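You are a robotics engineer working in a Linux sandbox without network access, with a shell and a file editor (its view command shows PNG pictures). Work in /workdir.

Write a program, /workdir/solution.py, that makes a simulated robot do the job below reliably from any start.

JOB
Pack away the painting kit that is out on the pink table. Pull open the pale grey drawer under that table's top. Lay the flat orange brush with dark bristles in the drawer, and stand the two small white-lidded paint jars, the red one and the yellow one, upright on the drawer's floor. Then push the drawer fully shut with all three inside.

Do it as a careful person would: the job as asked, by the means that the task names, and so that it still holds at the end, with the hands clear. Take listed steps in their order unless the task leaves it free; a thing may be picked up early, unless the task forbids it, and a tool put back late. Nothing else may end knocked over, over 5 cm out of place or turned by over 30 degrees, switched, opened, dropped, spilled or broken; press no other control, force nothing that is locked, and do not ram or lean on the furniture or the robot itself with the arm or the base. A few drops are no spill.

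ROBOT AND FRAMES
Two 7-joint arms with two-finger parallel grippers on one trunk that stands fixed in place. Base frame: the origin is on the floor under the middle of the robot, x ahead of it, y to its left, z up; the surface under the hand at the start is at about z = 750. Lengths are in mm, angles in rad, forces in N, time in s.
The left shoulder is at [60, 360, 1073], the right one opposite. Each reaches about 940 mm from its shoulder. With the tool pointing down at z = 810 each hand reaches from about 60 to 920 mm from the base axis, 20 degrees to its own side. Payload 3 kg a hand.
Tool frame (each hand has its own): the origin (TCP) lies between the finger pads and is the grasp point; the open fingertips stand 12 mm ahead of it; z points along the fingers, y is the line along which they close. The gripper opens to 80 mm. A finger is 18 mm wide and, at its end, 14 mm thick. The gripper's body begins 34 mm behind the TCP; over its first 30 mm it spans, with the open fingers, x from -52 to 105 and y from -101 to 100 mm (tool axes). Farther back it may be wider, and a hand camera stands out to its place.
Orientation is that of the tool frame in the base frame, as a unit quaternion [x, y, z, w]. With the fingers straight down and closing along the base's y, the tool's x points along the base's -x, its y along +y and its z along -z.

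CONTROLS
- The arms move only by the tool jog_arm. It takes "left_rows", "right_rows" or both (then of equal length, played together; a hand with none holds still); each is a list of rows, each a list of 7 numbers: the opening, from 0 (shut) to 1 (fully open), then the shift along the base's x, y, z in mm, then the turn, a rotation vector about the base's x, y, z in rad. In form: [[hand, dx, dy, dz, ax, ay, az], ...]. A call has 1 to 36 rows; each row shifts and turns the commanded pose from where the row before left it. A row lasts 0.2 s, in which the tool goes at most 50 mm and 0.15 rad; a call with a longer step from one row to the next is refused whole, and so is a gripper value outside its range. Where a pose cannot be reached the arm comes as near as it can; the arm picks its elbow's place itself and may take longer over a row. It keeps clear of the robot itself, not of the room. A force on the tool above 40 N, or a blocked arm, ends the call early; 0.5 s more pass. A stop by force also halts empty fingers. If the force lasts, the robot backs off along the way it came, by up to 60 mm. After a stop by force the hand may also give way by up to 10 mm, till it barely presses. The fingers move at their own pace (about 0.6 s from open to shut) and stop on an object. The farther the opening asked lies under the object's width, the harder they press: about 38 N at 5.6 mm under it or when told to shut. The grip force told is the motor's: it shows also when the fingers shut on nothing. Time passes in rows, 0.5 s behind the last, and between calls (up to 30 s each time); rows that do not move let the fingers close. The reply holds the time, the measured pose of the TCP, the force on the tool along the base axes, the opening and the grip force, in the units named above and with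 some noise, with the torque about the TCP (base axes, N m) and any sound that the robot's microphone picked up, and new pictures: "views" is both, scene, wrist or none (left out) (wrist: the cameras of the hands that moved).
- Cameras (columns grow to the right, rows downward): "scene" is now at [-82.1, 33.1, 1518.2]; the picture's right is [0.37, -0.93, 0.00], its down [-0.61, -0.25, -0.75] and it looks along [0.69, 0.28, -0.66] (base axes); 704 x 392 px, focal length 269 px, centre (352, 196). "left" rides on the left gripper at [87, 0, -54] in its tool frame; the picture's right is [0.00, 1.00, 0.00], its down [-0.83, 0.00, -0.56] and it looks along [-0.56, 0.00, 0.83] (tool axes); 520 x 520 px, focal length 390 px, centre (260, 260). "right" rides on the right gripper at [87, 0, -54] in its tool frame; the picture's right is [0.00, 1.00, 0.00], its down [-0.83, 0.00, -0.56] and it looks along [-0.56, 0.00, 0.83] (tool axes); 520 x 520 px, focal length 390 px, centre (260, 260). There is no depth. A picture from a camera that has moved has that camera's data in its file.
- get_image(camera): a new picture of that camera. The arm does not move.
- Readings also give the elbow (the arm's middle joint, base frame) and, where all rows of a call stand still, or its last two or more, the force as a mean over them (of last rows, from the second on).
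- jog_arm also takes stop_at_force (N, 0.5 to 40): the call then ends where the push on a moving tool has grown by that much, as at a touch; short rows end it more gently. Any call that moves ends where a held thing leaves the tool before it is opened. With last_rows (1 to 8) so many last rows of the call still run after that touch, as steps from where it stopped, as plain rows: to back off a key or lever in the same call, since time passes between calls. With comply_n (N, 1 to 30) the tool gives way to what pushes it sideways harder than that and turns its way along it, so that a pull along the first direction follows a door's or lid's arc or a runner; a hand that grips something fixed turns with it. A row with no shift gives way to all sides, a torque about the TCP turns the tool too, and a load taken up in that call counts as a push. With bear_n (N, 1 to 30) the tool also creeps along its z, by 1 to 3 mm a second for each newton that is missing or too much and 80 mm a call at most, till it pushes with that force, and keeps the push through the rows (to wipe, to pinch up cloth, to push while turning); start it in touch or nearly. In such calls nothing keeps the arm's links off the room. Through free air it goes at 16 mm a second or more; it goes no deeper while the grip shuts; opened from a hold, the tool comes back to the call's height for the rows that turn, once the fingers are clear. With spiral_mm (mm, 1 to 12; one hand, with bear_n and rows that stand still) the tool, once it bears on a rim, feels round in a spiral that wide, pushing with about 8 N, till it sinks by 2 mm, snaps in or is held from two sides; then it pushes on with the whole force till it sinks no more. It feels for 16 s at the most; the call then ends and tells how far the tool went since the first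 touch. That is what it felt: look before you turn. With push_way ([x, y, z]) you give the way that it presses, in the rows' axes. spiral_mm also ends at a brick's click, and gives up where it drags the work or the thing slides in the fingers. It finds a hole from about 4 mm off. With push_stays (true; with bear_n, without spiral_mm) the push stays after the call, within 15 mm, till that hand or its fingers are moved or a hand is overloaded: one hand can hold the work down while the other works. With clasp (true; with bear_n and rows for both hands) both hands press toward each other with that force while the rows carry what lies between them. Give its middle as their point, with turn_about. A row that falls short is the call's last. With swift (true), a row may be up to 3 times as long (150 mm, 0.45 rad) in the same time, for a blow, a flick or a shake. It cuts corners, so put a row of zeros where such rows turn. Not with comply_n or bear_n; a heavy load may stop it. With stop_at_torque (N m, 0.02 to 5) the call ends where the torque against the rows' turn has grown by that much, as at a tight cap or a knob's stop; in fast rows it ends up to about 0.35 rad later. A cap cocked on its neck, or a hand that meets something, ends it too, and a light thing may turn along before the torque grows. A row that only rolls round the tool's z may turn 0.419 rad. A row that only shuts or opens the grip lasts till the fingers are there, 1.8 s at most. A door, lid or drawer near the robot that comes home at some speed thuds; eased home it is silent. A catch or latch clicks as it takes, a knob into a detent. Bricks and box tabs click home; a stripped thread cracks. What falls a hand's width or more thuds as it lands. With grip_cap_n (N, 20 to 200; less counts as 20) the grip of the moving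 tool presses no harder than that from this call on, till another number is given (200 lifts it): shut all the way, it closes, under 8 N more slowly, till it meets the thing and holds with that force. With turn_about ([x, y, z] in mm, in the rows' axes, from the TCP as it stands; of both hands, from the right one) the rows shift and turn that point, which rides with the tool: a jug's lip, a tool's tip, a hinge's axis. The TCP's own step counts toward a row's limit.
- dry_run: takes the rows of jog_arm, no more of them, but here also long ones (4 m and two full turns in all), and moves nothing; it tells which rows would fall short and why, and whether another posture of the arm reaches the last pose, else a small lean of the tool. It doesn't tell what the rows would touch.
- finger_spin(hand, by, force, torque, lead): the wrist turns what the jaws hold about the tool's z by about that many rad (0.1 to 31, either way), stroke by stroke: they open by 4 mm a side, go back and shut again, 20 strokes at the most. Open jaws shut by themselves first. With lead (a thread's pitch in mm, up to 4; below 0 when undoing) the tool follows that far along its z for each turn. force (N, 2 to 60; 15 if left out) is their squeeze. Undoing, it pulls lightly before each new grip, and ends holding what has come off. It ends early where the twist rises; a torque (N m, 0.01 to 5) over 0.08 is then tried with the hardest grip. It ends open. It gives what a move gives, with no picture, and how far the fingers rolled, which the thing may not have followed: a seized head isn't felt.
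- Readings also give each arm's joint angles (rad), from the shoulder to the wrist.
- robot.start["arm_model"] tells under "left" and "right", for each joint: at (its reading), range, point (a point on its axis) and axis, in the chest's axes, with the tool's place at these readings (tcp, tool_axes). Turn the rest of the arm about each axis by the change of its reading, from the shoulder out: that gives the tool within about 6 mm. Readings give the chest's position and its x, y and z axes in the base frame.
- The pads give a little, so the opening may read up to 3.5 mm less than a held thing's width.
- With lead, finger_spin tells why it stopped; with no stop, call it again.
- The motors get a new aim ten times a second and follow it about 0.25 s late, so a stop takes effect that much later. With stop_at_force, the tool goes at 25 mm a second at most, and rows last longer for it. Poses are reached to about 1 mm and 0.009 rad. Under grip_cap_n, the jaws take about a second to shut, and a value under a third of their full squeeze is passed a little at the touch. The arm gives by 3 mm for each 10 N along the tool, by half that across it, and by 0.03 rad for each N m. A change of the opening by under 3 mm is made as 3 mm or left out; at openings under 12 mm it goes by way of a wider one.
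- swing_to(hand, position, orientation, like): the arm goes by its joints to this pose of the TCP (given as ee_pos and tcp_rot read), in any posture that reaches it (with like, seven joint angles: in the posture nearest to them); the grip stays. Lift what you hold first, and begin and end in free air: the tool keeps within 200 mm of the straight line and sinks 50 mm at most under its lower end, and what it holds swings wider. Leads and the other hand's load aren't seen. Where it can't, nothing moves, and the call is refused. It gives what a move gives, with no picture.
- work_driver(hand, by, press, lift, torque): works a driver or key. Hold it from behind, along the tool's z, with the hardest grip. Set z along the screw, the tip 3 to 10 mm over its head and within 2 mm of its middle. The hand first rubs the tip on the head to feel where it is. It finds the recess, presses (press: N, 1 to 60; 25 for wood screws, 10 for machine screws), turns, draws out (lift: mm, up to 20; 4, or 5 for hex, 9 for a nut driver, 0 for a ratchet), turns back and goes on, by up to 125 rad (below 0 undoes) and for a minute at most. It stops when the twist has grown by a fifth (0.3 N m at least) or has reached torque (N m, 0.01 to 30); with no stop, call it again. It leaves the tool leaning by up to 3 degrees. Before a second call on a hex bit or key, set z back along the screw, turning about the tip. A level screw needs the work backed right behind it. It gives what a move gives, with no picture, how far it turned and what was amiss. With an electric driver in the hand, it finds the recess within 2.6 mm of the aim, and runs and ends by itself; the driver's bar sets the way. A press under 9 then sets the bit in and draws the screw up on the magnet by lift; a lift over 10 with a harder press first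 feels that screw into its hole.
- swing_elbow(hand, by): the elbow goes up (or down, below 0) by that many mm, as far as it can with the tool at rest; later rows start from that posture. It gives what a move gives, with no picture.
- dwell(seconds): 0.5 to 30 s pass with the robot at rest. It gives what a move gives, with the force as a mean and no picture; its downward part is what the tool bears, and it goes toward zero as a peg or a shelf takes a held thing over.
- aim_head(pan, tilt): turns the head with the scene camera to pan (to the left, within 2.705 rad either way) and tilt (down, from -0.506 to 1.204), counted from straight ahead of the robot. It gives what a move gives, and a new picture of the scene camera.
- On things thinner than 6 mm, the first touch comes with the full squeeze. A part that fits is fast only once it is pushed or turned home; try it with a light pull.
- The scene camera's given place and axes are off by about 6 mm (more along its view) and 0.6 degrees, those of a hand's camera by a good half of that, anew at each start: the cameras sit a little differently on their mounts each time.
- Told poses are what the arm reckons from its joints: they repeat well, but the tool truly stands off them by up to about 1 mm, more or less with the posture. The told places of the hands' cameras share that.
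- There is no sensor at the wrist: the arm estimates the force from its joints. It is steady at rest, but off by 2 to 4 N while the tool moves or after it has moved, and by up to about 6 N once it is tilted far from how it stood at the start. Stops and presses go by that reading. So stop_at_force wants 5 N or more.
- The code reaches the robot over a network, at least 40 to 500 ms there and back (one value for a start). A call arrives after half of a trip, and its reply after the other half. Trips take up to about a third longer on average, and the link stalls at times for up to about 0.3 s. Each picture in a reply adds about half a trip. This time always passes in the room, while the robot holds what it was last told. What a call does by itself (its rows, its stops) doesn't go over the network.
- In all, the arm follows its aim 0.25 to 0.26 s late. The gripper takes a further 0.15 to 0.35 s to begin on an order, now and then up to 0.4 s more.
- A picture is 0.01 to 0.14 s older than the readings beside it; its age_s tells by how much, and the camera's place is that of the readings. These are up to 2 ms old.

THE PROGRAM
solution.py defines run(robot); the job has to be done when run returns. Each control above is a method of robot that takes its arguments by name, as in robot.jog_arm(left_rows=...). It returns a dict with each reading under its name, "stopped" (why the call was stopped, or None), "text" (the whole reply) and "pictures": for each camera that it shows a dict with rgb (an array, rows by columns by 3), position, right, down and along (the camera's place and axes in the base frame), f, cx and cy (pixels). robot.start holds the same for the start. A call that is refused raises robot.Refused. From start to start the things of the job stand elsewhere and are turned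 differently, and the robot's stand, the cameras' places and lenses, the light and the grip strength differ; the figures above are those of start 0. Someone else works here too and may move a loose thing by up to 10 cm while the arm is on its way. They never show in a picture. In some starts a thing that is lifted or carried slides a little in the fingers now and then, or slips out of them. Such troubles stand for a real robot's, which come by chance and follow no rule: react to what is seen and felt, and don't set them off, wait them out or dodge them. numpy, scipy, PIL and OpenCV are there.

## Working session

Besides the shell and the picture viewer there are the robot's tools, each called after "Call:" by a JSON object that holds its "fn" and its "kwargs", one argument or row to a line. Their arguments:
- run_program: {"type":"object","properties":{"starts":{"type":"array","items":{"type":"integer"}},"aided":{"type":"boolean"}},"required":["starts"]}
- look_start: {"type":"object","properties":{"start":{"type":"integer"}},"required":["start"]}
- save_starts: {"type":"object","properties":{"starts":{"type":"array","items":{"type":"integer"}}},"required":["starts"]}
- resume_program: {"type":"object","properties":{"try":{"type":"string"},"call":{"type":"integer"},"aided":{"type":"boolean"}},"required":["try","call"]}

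Start 0 reads:
t: 0.0
left_ee_pos: [536.1, 239.6, 1048.3]
left_tcp_rot: [0.0, 1.0, 0.0, 0.0]
left_wrist_force: [0.0, 0.0, 0.0]
left_ft_torque: [0.0, 0.0, 0.0]
left_width: 80.1
left_grip_force: 0.0
left_joint angles: [0.134, -0.143, 0.11, 2.295, 0.019, 0.99, 0.232]
left_elbow: [94.9, 346.0, 1396.9]
right_ee_pos: [624.2, -210.6, 1047.3]
right_tcp_rot: [0.0, 1.0, 0.0, 0.0]
right_wrist_force: [0.0, 0.0, 0.0]
right_ft_torque: [0.0, 0.0, 0.0]
right_width: 80.1
right_grip_force: 0.1
right_joint angles: [0.185, 0.129, 0.077, 1.969, -0.01, 1.045, 0.267]
right_elbow: [179.0, -331.0, 1376.1]
chest position: [-0.0, -0.2, 1072.9]
chest axes: [[1.0, -0.0002, 0.0], [0.0002, 1.0, 0.0], [0.0, 0.0, 1.0]]
head pan, tilt: [0.384, 0.724]
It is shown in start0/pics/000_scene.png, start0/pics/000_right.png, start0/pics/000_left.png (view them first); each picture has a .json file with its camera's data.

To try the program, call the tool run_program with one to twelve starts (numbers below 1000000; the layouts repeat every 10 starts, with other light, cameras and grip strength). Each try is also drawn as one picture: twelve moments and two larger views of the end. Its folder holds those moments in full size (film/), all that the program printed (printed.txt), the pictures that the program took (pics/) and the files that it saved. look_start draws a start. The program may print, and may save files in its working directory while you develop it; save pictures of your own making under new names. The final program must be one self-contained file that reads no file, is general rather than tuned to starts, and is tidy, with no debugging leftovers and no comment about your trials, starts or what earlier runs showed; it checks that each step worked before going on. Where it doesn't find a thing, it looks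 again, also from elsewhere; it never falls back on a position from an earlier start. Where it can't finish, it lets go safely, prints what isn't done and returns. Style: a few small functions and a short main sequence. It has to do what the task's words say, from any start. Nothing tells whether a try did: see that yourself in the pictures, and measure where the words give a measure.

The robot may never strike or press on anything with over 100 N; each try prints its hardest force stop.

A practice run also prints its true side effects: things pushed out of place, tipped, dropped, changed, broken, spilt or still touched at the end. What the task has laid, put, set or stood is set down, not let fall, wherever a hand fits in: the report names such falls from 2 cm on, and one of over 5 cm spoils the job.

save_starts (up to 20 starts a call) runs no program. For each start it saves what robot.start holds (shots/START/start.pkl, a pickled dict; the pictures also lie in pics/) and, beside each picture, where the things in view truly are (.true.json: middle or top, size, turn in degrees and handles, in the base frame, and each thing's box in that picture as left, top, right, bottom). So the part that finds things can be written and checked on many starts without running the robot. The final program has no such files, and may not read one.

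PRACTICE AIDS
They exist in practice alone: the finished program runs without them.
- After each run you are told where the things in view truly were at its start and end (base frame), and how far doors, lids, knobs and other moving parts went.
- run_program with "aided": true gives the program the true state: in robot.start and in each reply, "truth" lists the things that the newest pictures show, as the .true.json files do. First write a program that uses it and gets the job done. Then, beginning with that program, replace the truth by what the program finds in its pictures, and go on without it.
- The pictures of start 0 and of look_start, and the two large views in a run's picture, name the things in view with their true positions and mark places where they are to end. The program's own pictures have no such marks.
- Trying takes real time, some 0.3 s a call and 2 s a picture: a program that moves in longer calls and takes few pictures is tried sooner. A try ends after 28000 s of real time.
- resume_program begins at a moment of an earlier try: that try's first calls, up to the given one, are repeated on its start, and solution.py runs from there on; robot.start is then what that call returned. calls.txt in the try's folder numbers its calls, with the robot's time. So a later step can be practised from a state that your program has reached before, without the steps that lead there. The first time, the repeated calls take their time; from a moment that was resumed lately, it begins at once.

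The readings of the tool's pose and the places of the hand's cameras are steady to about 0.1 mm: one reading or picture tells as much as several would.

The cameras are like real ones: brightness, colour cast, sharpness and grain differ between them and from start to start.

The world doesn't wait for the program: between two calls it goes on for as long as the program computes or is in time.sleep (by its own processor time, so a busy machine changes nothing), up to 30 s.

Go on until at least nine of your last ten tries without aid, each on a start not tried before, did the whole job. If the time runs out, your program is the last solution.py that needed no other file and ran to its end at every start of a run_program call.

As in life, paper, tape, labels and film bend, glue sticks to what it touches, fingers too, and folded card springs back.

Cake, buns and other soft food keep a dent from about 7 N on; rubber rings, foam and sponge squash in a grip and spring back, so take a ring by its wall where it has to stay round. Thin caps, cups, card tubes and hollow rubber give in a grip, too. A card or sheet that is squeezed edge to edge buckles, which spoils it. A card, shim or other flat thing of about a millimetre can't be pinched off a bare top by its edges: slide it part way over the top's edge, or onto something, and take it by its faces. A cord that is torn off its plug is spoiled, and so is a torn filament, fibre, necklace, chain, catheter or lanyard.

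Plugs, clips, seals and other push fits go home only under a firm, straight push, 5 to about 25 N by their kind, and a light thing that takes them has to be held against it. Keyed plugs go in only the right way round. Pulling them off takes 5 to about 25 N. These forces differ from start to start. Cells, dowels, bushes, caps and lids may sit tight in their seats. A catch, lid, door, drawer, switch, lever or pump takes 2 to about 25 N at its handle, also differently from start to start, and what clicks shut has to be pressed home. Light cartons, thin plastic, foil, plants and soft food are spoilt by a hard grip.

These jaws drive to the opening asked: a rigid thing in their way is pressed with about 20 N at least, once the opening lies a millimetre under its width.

```bash
cd /workdir; ls -laR . | head -50; cat start0/pics/*.json; nproc; python3 -c "import cv2, scipy, numpy; print(cv2.__version__, scipy.__version__, numpy.__version__)"; python3 --version
```

```text
.:
total 16
drwxr-xr-x  4 agent agent 4096 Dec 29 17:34 .
drwxr-xr-x 22 root  root  4096 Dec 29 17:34 ..
drwxr-xr-x  2 agent agent 4096 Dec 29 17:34 pics
drwxr-xr-x  3 agent agent 4096 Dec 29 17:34 start0

./pics:
total 8
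drwxr-xr-x 2 agent agent 4096 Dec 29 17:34 .
drwxr-xr-x 4 agent agent 4096 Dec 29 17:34 ..

./start0:
total 12
drwxr-xr-x 3 agent agent 4096 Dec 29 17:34 .
drwxr-xr-x 4 agent agent 4096 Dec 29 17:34 ..
drwxr-xr-x 2 agent agent 4096 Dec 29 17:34 pics

./start0/pics:
total 1052
drwxr-xr-x 2 agent agent   4096 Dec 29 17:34 .
drwxr-xr-x 3 agent agent   4096 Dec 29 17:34 ..
-rw-r--r-- 1 agent agent    195 Jan  1  1970 000_left.json
-rw-r--r-- 1 agent agent 330542 Jan  1  1970 000_left.png
-rw-r--r-- 1 agent agent    195 Jan  1  1970 000_right.json
-rw-r--r-- 1 agent agent 308636 Jan  1  1970 000_right.png
-rw-r--r-- 1 agent agent    194 Jan  1  1970 000_scene.json
-rw-r--r-- 1 agent agent 410645 Jan  1  1970 000_scene.png
{"position": [449.5, 240.4, 1101.3], "right": [0.0007, 1.0, -0.0002], "down": [0.8277, -0.0005, 0.5612], "along": [0.5612, -0.0006, -0.8277], "f": 390.1, "cx": 260.0, "cy": 260.0, "age_s": 0.034}{"position": [537.9, -210.4, 1101.1], "right": [0.0006, 1.0, 0.0003], "down": [0.8279, -0.0006, 0.5609], "along": [0.5609, -0.0001, -0.8279], "f": 390.1, "cx": 260.0, "cy": 260.0, "age_s": 0.044}{"position": [-82.1, 33.1, 1518.2], "right": [0.3743, -0.9273, 0.0], "down": [-0.6148, -0.2482, -0.7486], "along": [0.6942, 0.2802, -0.663], "f": 269.3, "cx": 352.0, "cy": 196.0, "age_s": 0.034}2
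4.12.0 1.16.1 2.3.5
Python 3.13.15
```

View /workdir/start0/pics/000_scene.png

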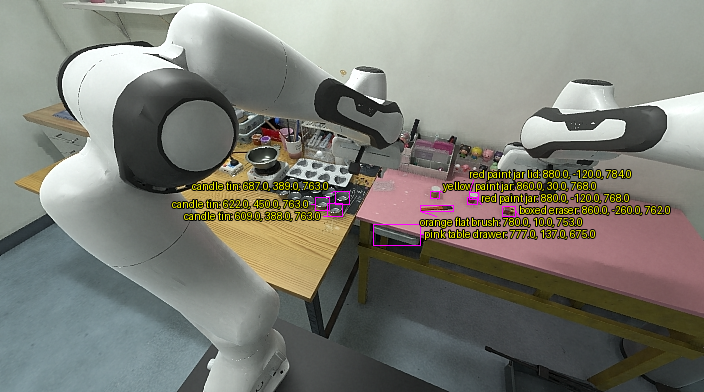

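View /workdir/start0/pics/000_right.png

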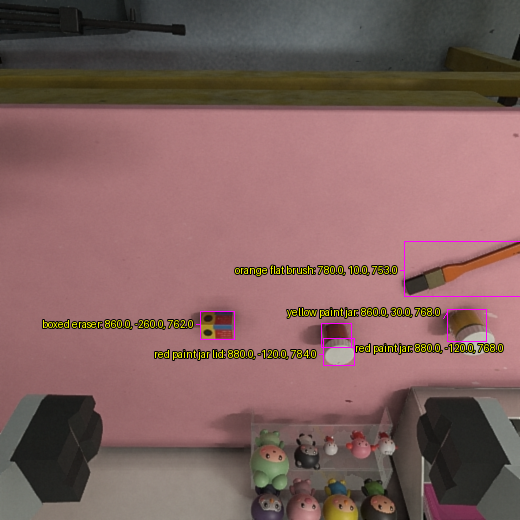

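View /workdir/start0/pics/000_left.png

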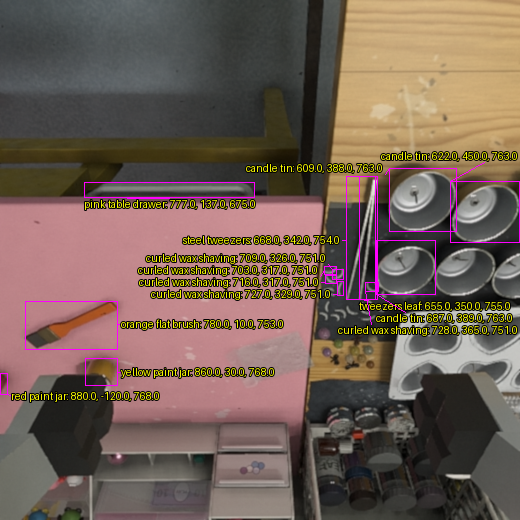

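Call:
{"fn": "save_starts", "kwargs": {
  "starts": [0,1,2,3,4,5,6,7,8,9,10,11,12,13,14,15,16,17,18,19]
}}

```text
shots/0: start.pkl, pics/000_scene.true.json, pics/000_right.true.json, pics/000_left.true.json
shots/1: start.pkl, pics/000_scene.true.json, pics/000_right.true.json, pics/000_left.true.json
shots/2: start.pkl, pics/000_scene.true.json, pics/000_right.true.json, pics/000_left.true.json
shots/3: start.pkl, pics/000_scene.true.json, pics/000_right.true.json, pics/000_left.true.json
shots/4: start.pkl, pics/000_scene.true.json, pics/000_right.true.json, pics/000_left.true.json
shots/5: start.pkl, pics/000_scene.true.json, pics/000_right.true.json, pics/000_left.true.json
shots/6: start.pkl, pics/000_scene.true.json, pics/000_right.true.json, pics/000_left.true.json
shots/7: start.pkl, pics/000_scene.true.json, pics/000_right.true.json, pics/000_left.true.json
shots/8: start.pkl, pics/000_scene.true.json, pics/000_right.true.json, pics/000_left.true.json
shots/9: start.pkl, pics/000_scene.true.json, pics/000_right.true.json, pics/000_left.true.json
shots/10: start.pkl, pics/000_scene.true.json, pics/000_right.true.json, pics/000_left.true.json
shots/11: start.pkl, pics/000_scene.true.json, pics/000_right.true.json, pics/000_left.true.json
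shots/12: start.pkl, pics/000_scene.true.json, pics/000_right.true.json, pics/000_left.true.json
shots/13: start.pkl, pics/000_scene.true.json, pics/000_right.true.json, pics/000_left.true.json
shots/14: start.pkl, pics/000_scene.true.json, pics/000_right.true.json, pics/000_left.true.json
shots/15: start.pkl, pics/000_scene.true.json, pics/000_right.true.json, pics/000_left.true.json
shots/16: start.pkl, pics/000_scene.true.json, pics/000_right.true.json, pics/000_left.true.json
shots/17: start.pkl, pics/000_scene.true.json, pics/000_right.true.json, pics/000_left.true.json
shots/18: start.pkl, pics/000_scene.true.json, pics/000_right.true.json, pics/000_left.true.json
shots/19: start.pkl, pics/000_scene.true.json, pics/000_right.true.json, pics/000_left.true.json
```

```bash
cd /workdir; ls -R shots/0; cat shots/0/pics/000_scene.true.json; echo; python3 -c "
import pickle
s=pickle.load(open('shots/0/start.pkl','rb'))
for k,v in s.items():
    if k=='pictures':
        for c,p in v.items(): print(c,{a:(b if a!='rgb' else b.shape) for a,b in p.items()})
    else: print(k,repr(v))
"
```

```text
shots/0:
pics
start.pkl

shots/0/pics:
000_left.json
000_left.png
000_left.true.json
000_right.json
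000_right.png
000_right.true.json
000_scene.json
000_scene.png
000_scene.true.json
{"time_s": 0.0, "things": [{"name": "pink table drawer", "centre": [777.0, 137.0, 675.0], "handles": [[623.0, 142.0, 712.0]], "moves": "slides", "axis": [-1.0, 0.0, 0.0], "now": 0.0, "shut_open": [0.0, 210.0], "box": [373, 224, 420, 245]}, {"name": "orange flat brush", "centre": [780.0, 10.0, 753.0], "size": [132.0, 23.0, 7.0], "yaw": -63.0, "tilt": 0, "foot_top_z": [750.0, 757.0], "box": [420, 205, 453, 211]}, {"name": "red paint jar", "centre": [880.0, -120.0, 768.0], "size": [32.0, 32.0, 37.0], "yaw": -90.0, "tilt": 0, "foot_top_z": [750.0, 787.0], "box": [467, 197, 477, 204]}, {"name": "yellow paint jar", "centre": [860.0, 30.0, 768.0], "size": [36.0, 36.0, 37.0], "yaw": -90.0, "tilt": 0, "foot_top_z": [750.0, 787.0], "box": [430, 191, 439, 198]}, {"name": "candle tin", "centre": [609.0, 388.0, 763.0], "size": [58.0, 56.0, 26.0], "yaw": -90.0, "tilt": 0, "foot_top_z": [750.0, 776.0], "box": [327, 203, 342, 216]}, {"name": "steel tweezers", "centre": [668.0, 342.0, 754.0], "size": [150.0, 8.0, 10.0], "yaw": 1.0, "tilt": 2, "foot_top_z": [747.0, 761.0]}, {"name": "tweezers leaf", "centre": [655.0, 350.0, 755.0], "moves": "turns", "axis": [-0.03, 0.0, -1.0], "pivot": [605.0, 346.0, 756.0], "now": -0.0, "shut_open": [6.0, 0.0]}, {"name": "curled wax shaving", "centre": [703.0, 317.0, 751.0], "size": [14.0, 6.0, 3.0], "yaw": -67.0, "tilt": 0, "foot_top_z": [750.0, 753.0]}, {"name": "curled wax shaving", "centre": [709.0, 326.0, 751.0], "size": [16.0, 7.0, 3.0], "yaw": -42.0, "tilt": 0, "foot_top_z": [750.0, 753.0]}, {"name": "curled wax shaving", "centre": [716.0, 317.0, 751.0], "size": [16.0, 5.0, 3.0], "yaw": 55.0, "tilt": 0, "foot_top_z": [750.0, 753.0]}, {"name": "candle tin", "centre":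 [687.0, 389.0, 763.0], "size": [58.0, 56.0, 26.0], "yaw": -90.0, "tilt": 0, "foot_top_z": [750.0, 776.0], "box": [335, 191, 349, 204]}, {"name": "curled wax shaving", "centre": [727.0, 329.0, 751.0], "size": [20.0, 5.0, 3.0], "yaw": -2.0, "tilt": 0, "foot_top_z": [750.0, 753.0]}, {"name": "candle tin", "centre": [622.0, 450.0, 763.0], "size": [58.0, 56.0, 26.0], "yaw": -90.0, "tilt": 0, "foot_top_z": [750.0, 776.0], "box": [315, 197, 329, 210]}, {"name": "boxed eraser", "centre": [860.0, -260.0, 762.0], "size": [36.0, 22.0, 24.0], "yaw": -90.0, "tilt": 0, "foot_top_z": [750.0, 774.0], "box": [502, 206, 515, 216]}, {"name": "curled wax shaving", "centre": [728.0, 365.0, 751.0], "size": [19.0, 7.0, 3.0], "yaw": 53.0, "tilt": 0, "foot_top_z": [750.0, 753.0]}, {"name": "red paint jar lid", "centre": [880.0, -120.0, 784.0], "size": [36.0, 35.0, 11.0], "yaw": -90.0, "tilt": 0, "foot_top_z": [779.0, 790.0], "box": [469, 192, 478, 199]}]}
stopped None
text 't: 0.0\nleft_ee_pos: [536.1, 239.6, 1048.3]\nleft_tcp_rot: [0.0, 1.0, 0.0, 0.0]\nleft_wrist_force: [0.0, 0.0, 0.0]\nleft_ft_torque: [0.0, 0.0, 0.0]\nleft_width: 80.1\nleft_grip_force: 0.0\nleft_joint angles: [0.134, -0.143, 0.11, 2.295, 0.019, 0.99, 0.232]\nleft_elbow: [94.9, 346.0, 1396.9]\nright_ee_pos: [624.2, -210.6, 1047.3]\nright_tcp_rot: [0.0, 1.0, 0.0, 0.0]\nright_wrist_force: [0.0, 0.0, 0.0]\nright_ft_torque: [0.0, 0.0, 0.0]\nright_width: 80.1\nright_grip_force: 0.1\nright_joint angles: [0.185, 0.129, 0.077, 1.969, -0.01, 1.045, 0.267]\nright_elbow: [179.0, -331.0, 1376.1]\nchest position: [-0.0, -0.2, 1072.9]\nchest axes: [[1.0, -0.0002, 0.0], [0.0002, 1.0, 0.0], [0.0, 0.0, 1.0]]\nhead pan, tilt: [0.384, 0.724]'
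t 0.0
left_ee_pos [536.1, 239.6, 1048.3]
left_tcp_rot [0.0, 1.0, 0.0, 0.0]
left_wrist_force [0.0, 0.0, 0.0]
left_ft_torque [0.0, 0.0, 0.0]
left_width 80.1
left_grip_force 0.0
left_joint angles [0.134, -0.143, 0.11, 2.295, 0.019, 0.99, 0.232]
left_elbow [94.9, 346.0, 1396.9]
right_ee_pos [624.2, -210.6, 1047.3]
right_tcp_rot [0.0, 1.0, 0.0, 0.0]
right_wrist_force [0.0, 0.0, 0.0]
right_ft_torque [0.0, 0.0, 0.0]
right_width 80.1
right_grip_force 0.1
right_joint angles [0.185, 0.129, 0.077, 1.969, -0.01, 1.045, 0.267]
right_elbow [179.0, -331.0, 1376.1]
chest position [-0.0, -0.2, 1072.9]
chest axes [[1.0, -0.0002, 0.0], [0.0002, 1.0, 0.0], [0.0, 0.0, 1.0]]
head pan, tilt [0.384, 0.724]
scene {'position': array([ -82.1,   33.1, 1518.2]), 'right': array([ 0.3743, -0.9273,  0.    ]), 'down': array([-0.6148, -0.2482, -0.7486]), 'along': array([ 0.6942,  0.2802, -0.663 ]), 'f': 269.3, 'cx': 352.0, 'cy': 196.0, 'age_s': 0.034, 'rgb': (392, 704, 3)}
right {'position': array([ 537.9, -210.4, 1101.1]), 'right': array([6.e-04, 1.e+00, 3.e-04]), 'down': array([ 8.279e-01, -6.000e-04,  5.609e-01]), 'along': array([ 5.609e-01, -1.000e-04, -8.279e-01]), 'f': 390.1, 'cx': 260.0, 'cy': 260.0, 'age_s': 0.044, 'rgb': (520, 520, 3)}
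left {'position': array([ 449.5,  240.4, 1101.3]), 'right': array([ 7.e-04,  1.e+00, -2.e-04]), 'down': array([ 8.277e-01, -5.000e-04,  5.612e-01]), 'along': array([ 5.612e-01, -6.000e-04, -8.277e-01]), 'f': 390.1, 'cx': 260.0, 'cy': 260.0, 'age_s': 0.034, 'rgb': (520, 520, 3)}
arm_model {'left': {'at': [0.13387, -0.14277, 0.11048, 2.29493, 0.01885, 0.9889, 0.23248], 'range': [[-2.86234, 2.86234], [-1.72788, 1.72788], [-2.86234, 2.86234], [0.10472, 3.03687], [-2.86234, 2.86234], [-0.57596, 3.12414], [-3.64774, 2.07694]], 'point': [[60.0, 360.0, 0.0], [60.0, 360.0, 0.0], [15.4, 366.0, 312.8], [94.6, 346.1, 324.5], [450.5, 260.1, 182.2], [450.5, 260.1, 182.2], [536.1, 239.8, 75.2]], 'axis': [[0.0, 0.0, -1.0], [0.1335, 0.991, 0.0], [0.1411, -0.019, -0.9898], [0.2409, 0.9704, 0.0157], [-0.8127, 0.1929, 0.5498], [0.2309, 0.973, 0.0], [0.0003, -0.0001, 1.0]], 'slides': [False, False, False, False, False, False, False], 'tcp': [536.0, 239.8, -24.8], 'tool_axes': [[-1.0, 0.0005, 0.0003], [0.0005, 1.0, 0.0001], [-0.0003, 0.0001, -1.0]]}, 'right': {'at': [0.18483, 0.12881, 0.07679, 1.96873, -0.011, 1.04493, 0.26669], 'range': [[-2.86234, 2.86234], [-1.72788, 1.72788], [-2.86234, 2.86234], [0.10472, 3.03687], [-2.86234, 2.86234], [-0.57596, 3.12414], [-3.64774, 2.07694]], 'point': [[60.0, -360.0, 0.0], [60.0, -360.0, 0.0], [99.9, -352.5, 313.4], [178.9, -331.3, 302.8], [539.4, -233.8, 181.3], [539.4, -233.8, 181.3], [624.3, -210.6, 74.3]], 'axis': [[0.0, 0.0, 1.0], [-0.1837, 0.983, 0.0], [0.1262, 0.0236, 0.9917], [-0.258, 0.9661, 0.0099], [0.8341, 0.2279, -0.5023], [-0.2634, 0.9647, 0.0003], [-0.0005, 0.0002, -1.0]], 'slides': [False, False, False, False, False, False, False], 'tcp': [624.2, -210.6, -25.7], 'tool_axes': [[-1.0, 0.0002, 0.0005], [0.0002, 1.0, 0.0002], [-0.0005, 0.0002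, -1.0]]}}
```

```bash
cd /workdir; cat > summ.py <<'E'
import pickle,json,sys,glob
for i in range(20):
    s=pickle.load(open(f'shots/{i}/start.pkl','rb'))
    th={}
    for c in ['scene','left','right']:
        for t in json.load(open(f'shots/{i}/pics/000_{c}.true.json'))['things']:
            th.setdefault((t['name'],tuple(t['centre'])),t)
    print('==',i,s['left_ee_pos'],s['right_ee_pos'],s['head pan, tilt'],s['pictures']['scene']['position'],s['pictures']['scene']['f'],s['pictures']['left']['f'], s['chest position'])
    for (n,c),t in th.items():
        if any(k in n for k in['wax','tweez','candle']):continue
        print('   ',n,c,t.get('size'),t.get('yaw'),t.get('handles',''),t.get('axis',''),t.get('shut_open',''),t.get('now',''))
E
python3 summ.py
```

```text
== 0 [536.1, 239.6, 1048.3] [624.2, -210.6, 1047.3] [0.384, 0.724] [ -82.1   33.1 1518.2] 269.3 390.1 [-0.0, -0.2, 1072.9]
    pink table drawer (777.0, 137.0, 675.0) None None [[623.0, 142.0, 712.0]] [-1.0, 0.0, 0.0] [0.0, 210.0] 0.0
    orange flat brush (780.0, 10.0, 753.0) [132.0, 23.0, 7.0] -63.0    
    red paint jar (880.0, -120.0, 768.0) [32.0, 32.0, 37.0] -90.0    
    yellow paint jar (860.0, 30.0, 768.0) [36.0, 36.0, 37.0] -90.0    
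    boxed eraser (860.0, -260.0, 762.0) [36.0, 22.0, 24.0] -90.0    
    red paint jar lid (880.0, -120.0, 784.0) [36.0, 35.0, 11.0] -90.0    
== 1 [556.6, 399.8, 977.3] [481.8, -60.0, 968.3] [0.436, 0.712] [ -83.5   37.5 1519.2] 286.2 390.1 [-0.1, 0.0, 1073.1]
    pink table drawer (727.0, 187.0, 675.0) None None [[573.0, 192.0, 712.0]] [-1.0, 0.0, 0.0] [0.0, 210.0] 0.0
    orange flat brush (686.0, 143.0, 753.0) [132.0, 23.0, 7.0] -126.0    
    red paint jar (830.0, -70.0, 768.0) [32.0, 32.0, 37.0] -90.0    
    yellow paint jar (810.0, 80.0, 768.0) [36.0, 36.0, 37.0] -90.0    
== 2 [587.9, -2.6, 1006.1] [465.1, -488.5, 1052.2] [-0.871, 0.904] [-113.2  -60.4 1503.1] 268.1 390.1 [0.2, -0.2, 1072.9]
    pink table drawer (682.0, -346.0, 675.0) None None [[576.0, -234.0, 712.0]] [-0.71, 0.71, 0.0] [0.0, 210.0] 0.0
    orange flat brush (438.0, -494.0, 753.0) [132.0, 23.0, 7.0] -165.0    
    red paint jar (573.0, -601.0, 768.0) [32.0, 32.0, 37.0] -135.0    
    yellow paint jar (665.0, -481.0, 768.0) [36.0, 36.0, 37.0] -135.0    
    red paint jar lid (573.0, -601.0, 784.0) [36.0, 35.0, 11.0] -135.0    
    yellow paint jar lid (665.0, -481.0, 784.0) [40.0, 38.0, 11.0] -135.0    
    boxed eraser (460.0, -686.0, 762.0) [36.0, 22.0, 24.0] -135.0    
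== 3 [485.5, 421.9, 1055.6] [482.0, -56.2, 1033.3] [0.169, 0.833] [ -82.2   14.  1508.9] 284.0 390.1 [-0.0, 0.0, 1073.1]
    pink table drawer (727.0, 237.0, 675.0) None None [[573.0, 242.0, 712.0]] [-1.0, 0.0, 0.0] [0.0, 210.0] 0.0
    orange flat brush (616.0, 7.0, 753.0) [132.0, 23.0, 7.0] -117.0    
    red paint jar (830.0, -20.0, 768.0) [32.0, 32.0, 37.0] -90.0    
    yellow paint jar (810.0, 130.0, 768.0) [36.0, 36.0, 37.0] -90.0    
== 4 [488.7, 304.2, 1034.9] [612.9, -185.8, 1004.5] [0.042, 0.852] [ -82.1    3.4 1507.4] 296.4 390.1 [0.1, -0.0, 1073.0]
    pink table drawer (727.0, 187.0, 675.0) None None [[573.0, 192.0, 712.0]] [-1.0, 0.0, 0.0] [0.0, 210.0] 0.0
    orange flat brush (649.0, -229.0, 753.0) [132.0, 23.0, 7.0] -42.0    
    red paint jar (830.0, -70.0, 768.0) [32.0, 32.0, 37.0] -90.0    
    yellow paint jar (810.0, 80.0, 768.0) [36.0, 36.0, 37.0] -90.0    
    boxed eraser (810.0, -210.0, 762.0) [36.0, 22.0, 24.0] -90.0    
    red paint jar lid (830.0, -70.0, 784.0) [36.0, 35.0, 11.0] -90.0    
== 5 [623.6, 302.4, 1023.6] [638.3, -153.7, 1028.5] [0.049, 0.728] [ -75.9    4.4 1517.9] 273.7 390.1 [0.1, 0.0, 1073.1]
    pink table drawer (727.0, 187.0, 675.0) None None [[573.0, 192.0, 712.0]] [-1.0, 0.0, 0.0] [0.0, 210.0] 0.0
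    orange flat brush (681.0, -179.0, 753.0) [132.0, 23.0, 7.0] 77.0    
    red paint jar (830.0, -70.0, 768.0) [32.0, 32.0, 37.0] -90.0    
    yellow paint jar (810.0, 80.0, 768.0) [36.0, 36.0, 37.0] -90.0    
== 6 [543.6, -53.7, 974.7] [393.9, -544.4, 981.2] [-0.714, 0.77] [ -98.8  -56.5 1514.3] 318.5 390.1 [-0.1, 0.2, 1073.0]
    pink table drawer (646.0, -381.0, 675.0) None None [[541.0, -269.0, 712.0]] [-0.71, 0.71, 0.0] [0.0, 210.0] 0.0
    orange flat brush (699.0, -484.0, 753.0) [132.0, 23.0, 7.0] 123.0    
    red paint jar (538.0, -636.0, 768.0) [32.0, 32.0, 37.0] -135.0    
    yellow paint jar (629.0, -516.0, 768.0) [36.0, 36.0, 37.0] -135.0    
    red paint jar lid (538.0, -636.0, 784.0) [36.0, 35.0, 11.0] -135.0    
    boxed eraser (424.0, -721.0, 762.0) [36.0, 22.0, 24.0] -135.0    
    yellow paint jar lid (629.0, -516.0, 784.0) [40.0, 38.0, 11.0] -135.0    
== 7 [509.9, 292.5, 1073.5] [610.4, -203.7, 1063.9] [0.3, 0.853] [ -85.9   24.3 1507.1] 295.8 390.1 [-0.0, 0.0, 1072.8]
    pink table drawer (727.0, 137.0, 675.0) None None [[573.0, 142.0, 712.0]] [-1.0, 0.0, 0.0] [0.0, 210.0] 0.0
    orange flat brush (698.0, -50.0, 753.0) [132.0, 23.0, 7.0] -27.0    
    red paint jar (830.0, -120.0, 768.0) [32.0, 32.0, 37.0] -90.0    
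    yellow paint jar (810.0, 30.0, 768.0) [36.0, 36.0, 37.0] -90.0    
    red paint jar lid (830.0, -120.0, 784.0) [36.0, 35.0, 11.0] -90.0    
    boxed eraser (810.0, -260.0, 762.0) [36.0, 22.0, 24.0] -90.0    
== 8 [546.6, 323.8, 1048.4] [542.3, -216.1, 1042.8] [-0.073, 0.96] [ -88.8   -5.4 1498.7] 266.7 390.1 [0.1, -0.1, 1073.1]
    pink table drawer (777.0, 137.0, 675.0) None None [[623.0, 142.0, 712.0]] [-1.0, 0.0, 0.0] [0.0, 210.0] 0.0
    orange flat brush (763.0, -32.0, 753.0) [132.0, 23.0, 7.0] 85.0    
    red paint jar (880.0, -120.0, 768.0) [32.0, 32.0, 37.0] -90.0    
    yellow paint jar (860.0, 30.0, 768.0) [36.0, 36.0, 37.0] -90.0    
== 9 [456.8, 238.1, 1017.4] [600.9, -235.3, 1017.2] [0.086, 0.897] [ -84.9    6.8 1503.7] 282.8 390.1 [0.0, 0.1, 1073.0]
    pink table drawer (727.0, 87.0, 675.0) None None [[573.0, 92.0, 712.0]] [-1.0, 0.0, 0.0] [0.0, 210.0] 0.0
    orange flat brush (637.0, 72.0, 753.0) [132.0, 23.0, 7.0] 146.0    
    red paint jar (830.0, -170.0, 768.0) [32.0, 32.0, 37.0] -90.0    
    yellow paint jar (810.0, -20.0, 768.0) [36.0, 36.0, 37.0] -90.0    
    red paint jar lid (830.0, -170.0, 784.0) [36.0, 35.0, 11.0] -90.0    
    boxed eraser (810.0, -310.0, 762.0) [36.0, 22.0, 24.0] -90.0    
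== 10 [464.9, 226.7, 1026.2] [675.2, -156.9, 1001.9] [-0.033, 0.883] [ -83.9   -2.7 1504.7] 251.9 390.1 [0.0, 0.0, 1072.9]
    pink table drawer (777.0, 137.0, 675.0) None None [[623.0, 142.0, 712.0]] [-1.0, 0.0, 0.0] [0.0, 210.0] 0.0
    orange flat brush (780.0, 10.0, 753.0) [132.0, 23.0, 7.0] -63.0    
    red paint jar (880.0, -120.0, 768.0) [32.0, 32.0, 37.0] -90.0    
    yellow paint jar (860.0, 30.0, 768.0) [36.0, 36.0, 37.0] -90.0    
    red paint jar lid (880.0, -120.0, 784.0) [36.0, 35.0, 11.0] -90.0    
    boxed eraser (860.0, -260.0, 762.0) [36.0, 22.0, 24.0] -90.0    
    yellow paint jar lid (860.0, 30.0, 784.0) [40.0, 38.0, 11.0] -90.0    
== 11 [458.2, 273.7, 1005.7] [516.3, -92.9, 1042.2] [-0.103, 0.691] [ -74.7   -9.2 1521.1] 281.6 390.1 [-0.2, 0.1, 1073.0]
    pink table drawer (727.0, 187.0, 675.0) None None [[573.0, 192.0, 712.0]] [-1.0, 0.0, 0.0] [0.0, 210.0] 0.0
    orange flat brush (686.0, 143.0, 753.0) [132.0, 23.0, 7.0] -126.0    
    red paint jar (830.0, -70.0, 768.0) [32.0, 32.0, 37.0] -90.0    
    yellow paint jar (810.0, 80.0, 768.0) [36.0, 36.0, 37.0] -90.0    
== 12 [607.8, -29.9, 982.2] [398.7, -540.7, 1062.6] [-0.365, 0.922] [ -91.3  -27.8 1501.8] 294.7 390.1 [0.1, -0.0, 1072.9]
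    pink table drawer (682.0, -346.0, 675.0) None None [[576.0, -234.0, 712.0]] [-0.71, 0.71, 0.0] [0.0, 210.0] 0.0
    orange flat brush (439.0, -494.0, 753.0) [132.0, 23.0, 7.0] -165.0    
    red paint jar (573.0, -601.0, 768.0) [32.0, 32.0, 37.0] -135.0    
    yellow paint jar (665.0, -481.0, 768.0) [36.0, 36.0, 37.0] -135.0    
== 13 [486.8, 386.8, 1041.7] [407.3, -51.4, 1054.3] [0.183, 0.962] [ -89.8   13.8 1498.8] 303.3 390.1 [-0.1, 0.0, 1072.9]
    pink table drawer (727.0, 237.0, 675.0) None None [[573.0, 242.0, 712.0]] [-1.0, 0.0, 0.0] [0.0, 210.0] 0.0
    orange flat brush (616.0, 7.0, 753.0) [132.0, 23.0, 7.0] -117.0    
    red paint jar (830.0, -20.0, 768.0) [32.0, 32.0, 37.0] -90.0    
    yellow paint jar (810.0, 130.0, 768.0) [36.0, 36.0, 37.0] -90.0    
== 14 [482.0, 278.0, 1039.7] [521.3, -151.1, 992.5] [0.36, 0.942] [ -92.3   26.8 1500.1] 233.8 390.1 [-0.1, 0.0, 1073.0]
    pink table drawer (727.0, 187.0, 675.0) None None [[573.0, 192.0, 712.0]] [-1.0, 0.0, 0.0] [0.0, 210.0] 0.0
    orange flat brush (649.0, -229.0, 753.0) [132.0, 23.0, 7.0] -42.0    
    red paint jar (830.0, -70.0, 768.0) [32.0, 32.0, 37.0] -90.0    
    yellow paint jar (810.0, 80.0, 768.0) [36.0, 36.0, 37.0] -90.0    
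    boxed eraser (810.0, -210.0, 762.0) [36.0, 22.0, 24.0] -90.0    
    red paint jar lid (830.0, -70.0, 784.0) [36.0, 35.0, 11.0] -90.0    
== 15 [475.7, 319.4, 994.9] [498.2, -128.6, 982.3] [-0.173, 0.75] [ -78.1  -15.  1515.9] 299.1 390.1 [-0.1, -0.0, 1073.0]
    pink table drawer (727.0, 187.0, 675.0) None None [[573.0, 192.0, 712.0]] [-1.0, 0.0, 0.0] [0.0, 210.0] 0.0
    orange flat brush (681.0, -179.0, 753.0) [132.0, 23.0, 7.0] 77.0    
    red paint jar (830.0, -70.0, 768.0) [32.0, 32.0, 37.0] -90.0    
    yellow paint jar (810.0, 80.0, 768.0) [36.0, 36.0, 37.0] -90.0    
== 16 [537.9, -94.3, 999.4] [398.1, -476.8, 966.6] [-0.182, 0.787] [ -80.1  -15.4 1512.7] 272.6 390.1 [-0.1, 0.1, 1073.2]
    pink table drawer (646.0, -382.0, 675.0) None None [[541.0, -269.0, 712.0]] [-0.71, 0.71, 0.0] [0.0, 210.0] 0.0
    orange flat brush (699.0, -484.0, 753.0) [132.0, 23.0, 7.0] 123.0    
    red paint jar (537.0, -636.0, 768.0) [32.0, 32.0, 37.0] -135.0    
    yellow paint jar (629.0, -516.0, 768.0) [36.0, 36.0, 37.0] -135.0    
    red paint jar lid (537.0, -636.0, 784.0) [36.0, 35.0, 11.0] -135.0    
    yellow paint jar lid (629.0, -516.0, 784.0) [40.0, 38.0, 11.0] -135.0    
    boxed eraser (424.0, -721.0, 762.0) [36.0, 22.0, 24.0] -135.0    
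== 17 [489.0, 288.5, 1063.1] [538.0, -141.0, 975.2] [0.052, 0.88] [ -83.7    4.2 1505.1] 271.8 390.1 [-0.0, 0.1, 1072.8]
    pink table drawer (727.0, 137.0, 675.0) None None [[573.0, 142.0, 712.0]] [-1.0, 0.0, 0.0] [0.0, 210.0] 0.0
    orange flat brush (698.0, -50.0, 753.0) [132.0, 23.0, 7.0] -27.0    
    red paint jar (830.0, -120.0, 768.0) [32.0, 32.0, 37.0] -90.0    
    yellow paint jar (810.0, 30.0, 768.0) [36.0, 36.0, 37.0] -90.0    
    red paint jar lid (830.0, -120.0, 784.0) [36.0, 35.0, 11.0] -90.0    
    boxed eraser (810.0, -260.0, 762.0) [36.0, 22.0, 24.0] -90.0    
    yellow paint jar lid (810.0, 30.0, 784.0) [40.0, 38.0, 11.0] -90.0    
== 18 [523.8, 300.7, 982.6] [649.2, -184.3, 999.0] [-0.192, 0.709] [ -76.6  -17.1 1519.6] 276.1 390.1 [-0.0, 0.1, 1073.3]
    pink table drawer (777.0, 137.0, 675.0) None None [[623.0, 142.0, 712.0]] [-1.0, 0.0, 0.0] [0.0, 210.0] 0.0
    orange flat brush (763.0, -32.0, 753.0) [132.0, 23.0, 7.0] 85.0    
    red paint jar (880.0, -120.0, 768.0) [32.0, 32.0, 37.0] -90.0    
    yellow paint jar (860.0, 30.0, 768.0) [36.0, 36.0, 37.0] -90.0    
== 19 [543.9, 302.6, 1036.9] [543.4, -164.4, 975.7] [0.332, 0.867] [ -87.4   26.4 1506. ] 322.3 390.1 [0.1, 0.0, 1073.1]
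    pink table drawer (727.0, 87.0, 675.0) None None [[573.0, 92.0, 712.0]] [-1.0, 0.0, 0.0] [0.0, 210.0] 0.0
    orange flat brush (637.0, 72.0, 753.0) [132.0, 23.0, 7.0] 146.0    
    red paint jar (830.0, -170.0, 768.0) [32.0, 32.0, 37.0] -90.0    
    yellow paint jar (810.0, -20.0, 768.0) [36.0, 36.0, 37.0] -90.0    
```

```bash
cd /workdir; mkdir -p v; python3 -c "
import pickle,numpy as np,cv2
ims=[pickle.load(open(f'shots/{i}/start.pkl','rb'))['pictures'] for i in range(20)]
r=[np.hstack([ims[i]['scene']['rgb'],ims[i+1]['scene']['rgb']]) for i in range(0,10,2)]
cv2.imwrite('v/scenes.png',np.vstack(r)[...,::-1])
r=[np.hstack([ims[i+j][c]['rgb'] for j in range(2) for c in ['right','left']]) for i in range(0,10,2)]
cv2.imwrite('v/hands.png',cv2.resize(np.vstack(r)[...,::-1],None,fx=.75,fy=.75,interpolation=cv2.INTER_AREA))
cv2.imwrite('v/s0.png',cv2.resize(ims[0]['scene']['rgb'][130:300,320:560,::-1],None,fx=6,fy=6,interpolation=cv2.INTER_CUBIC))
"
```

```text
(no output)
```

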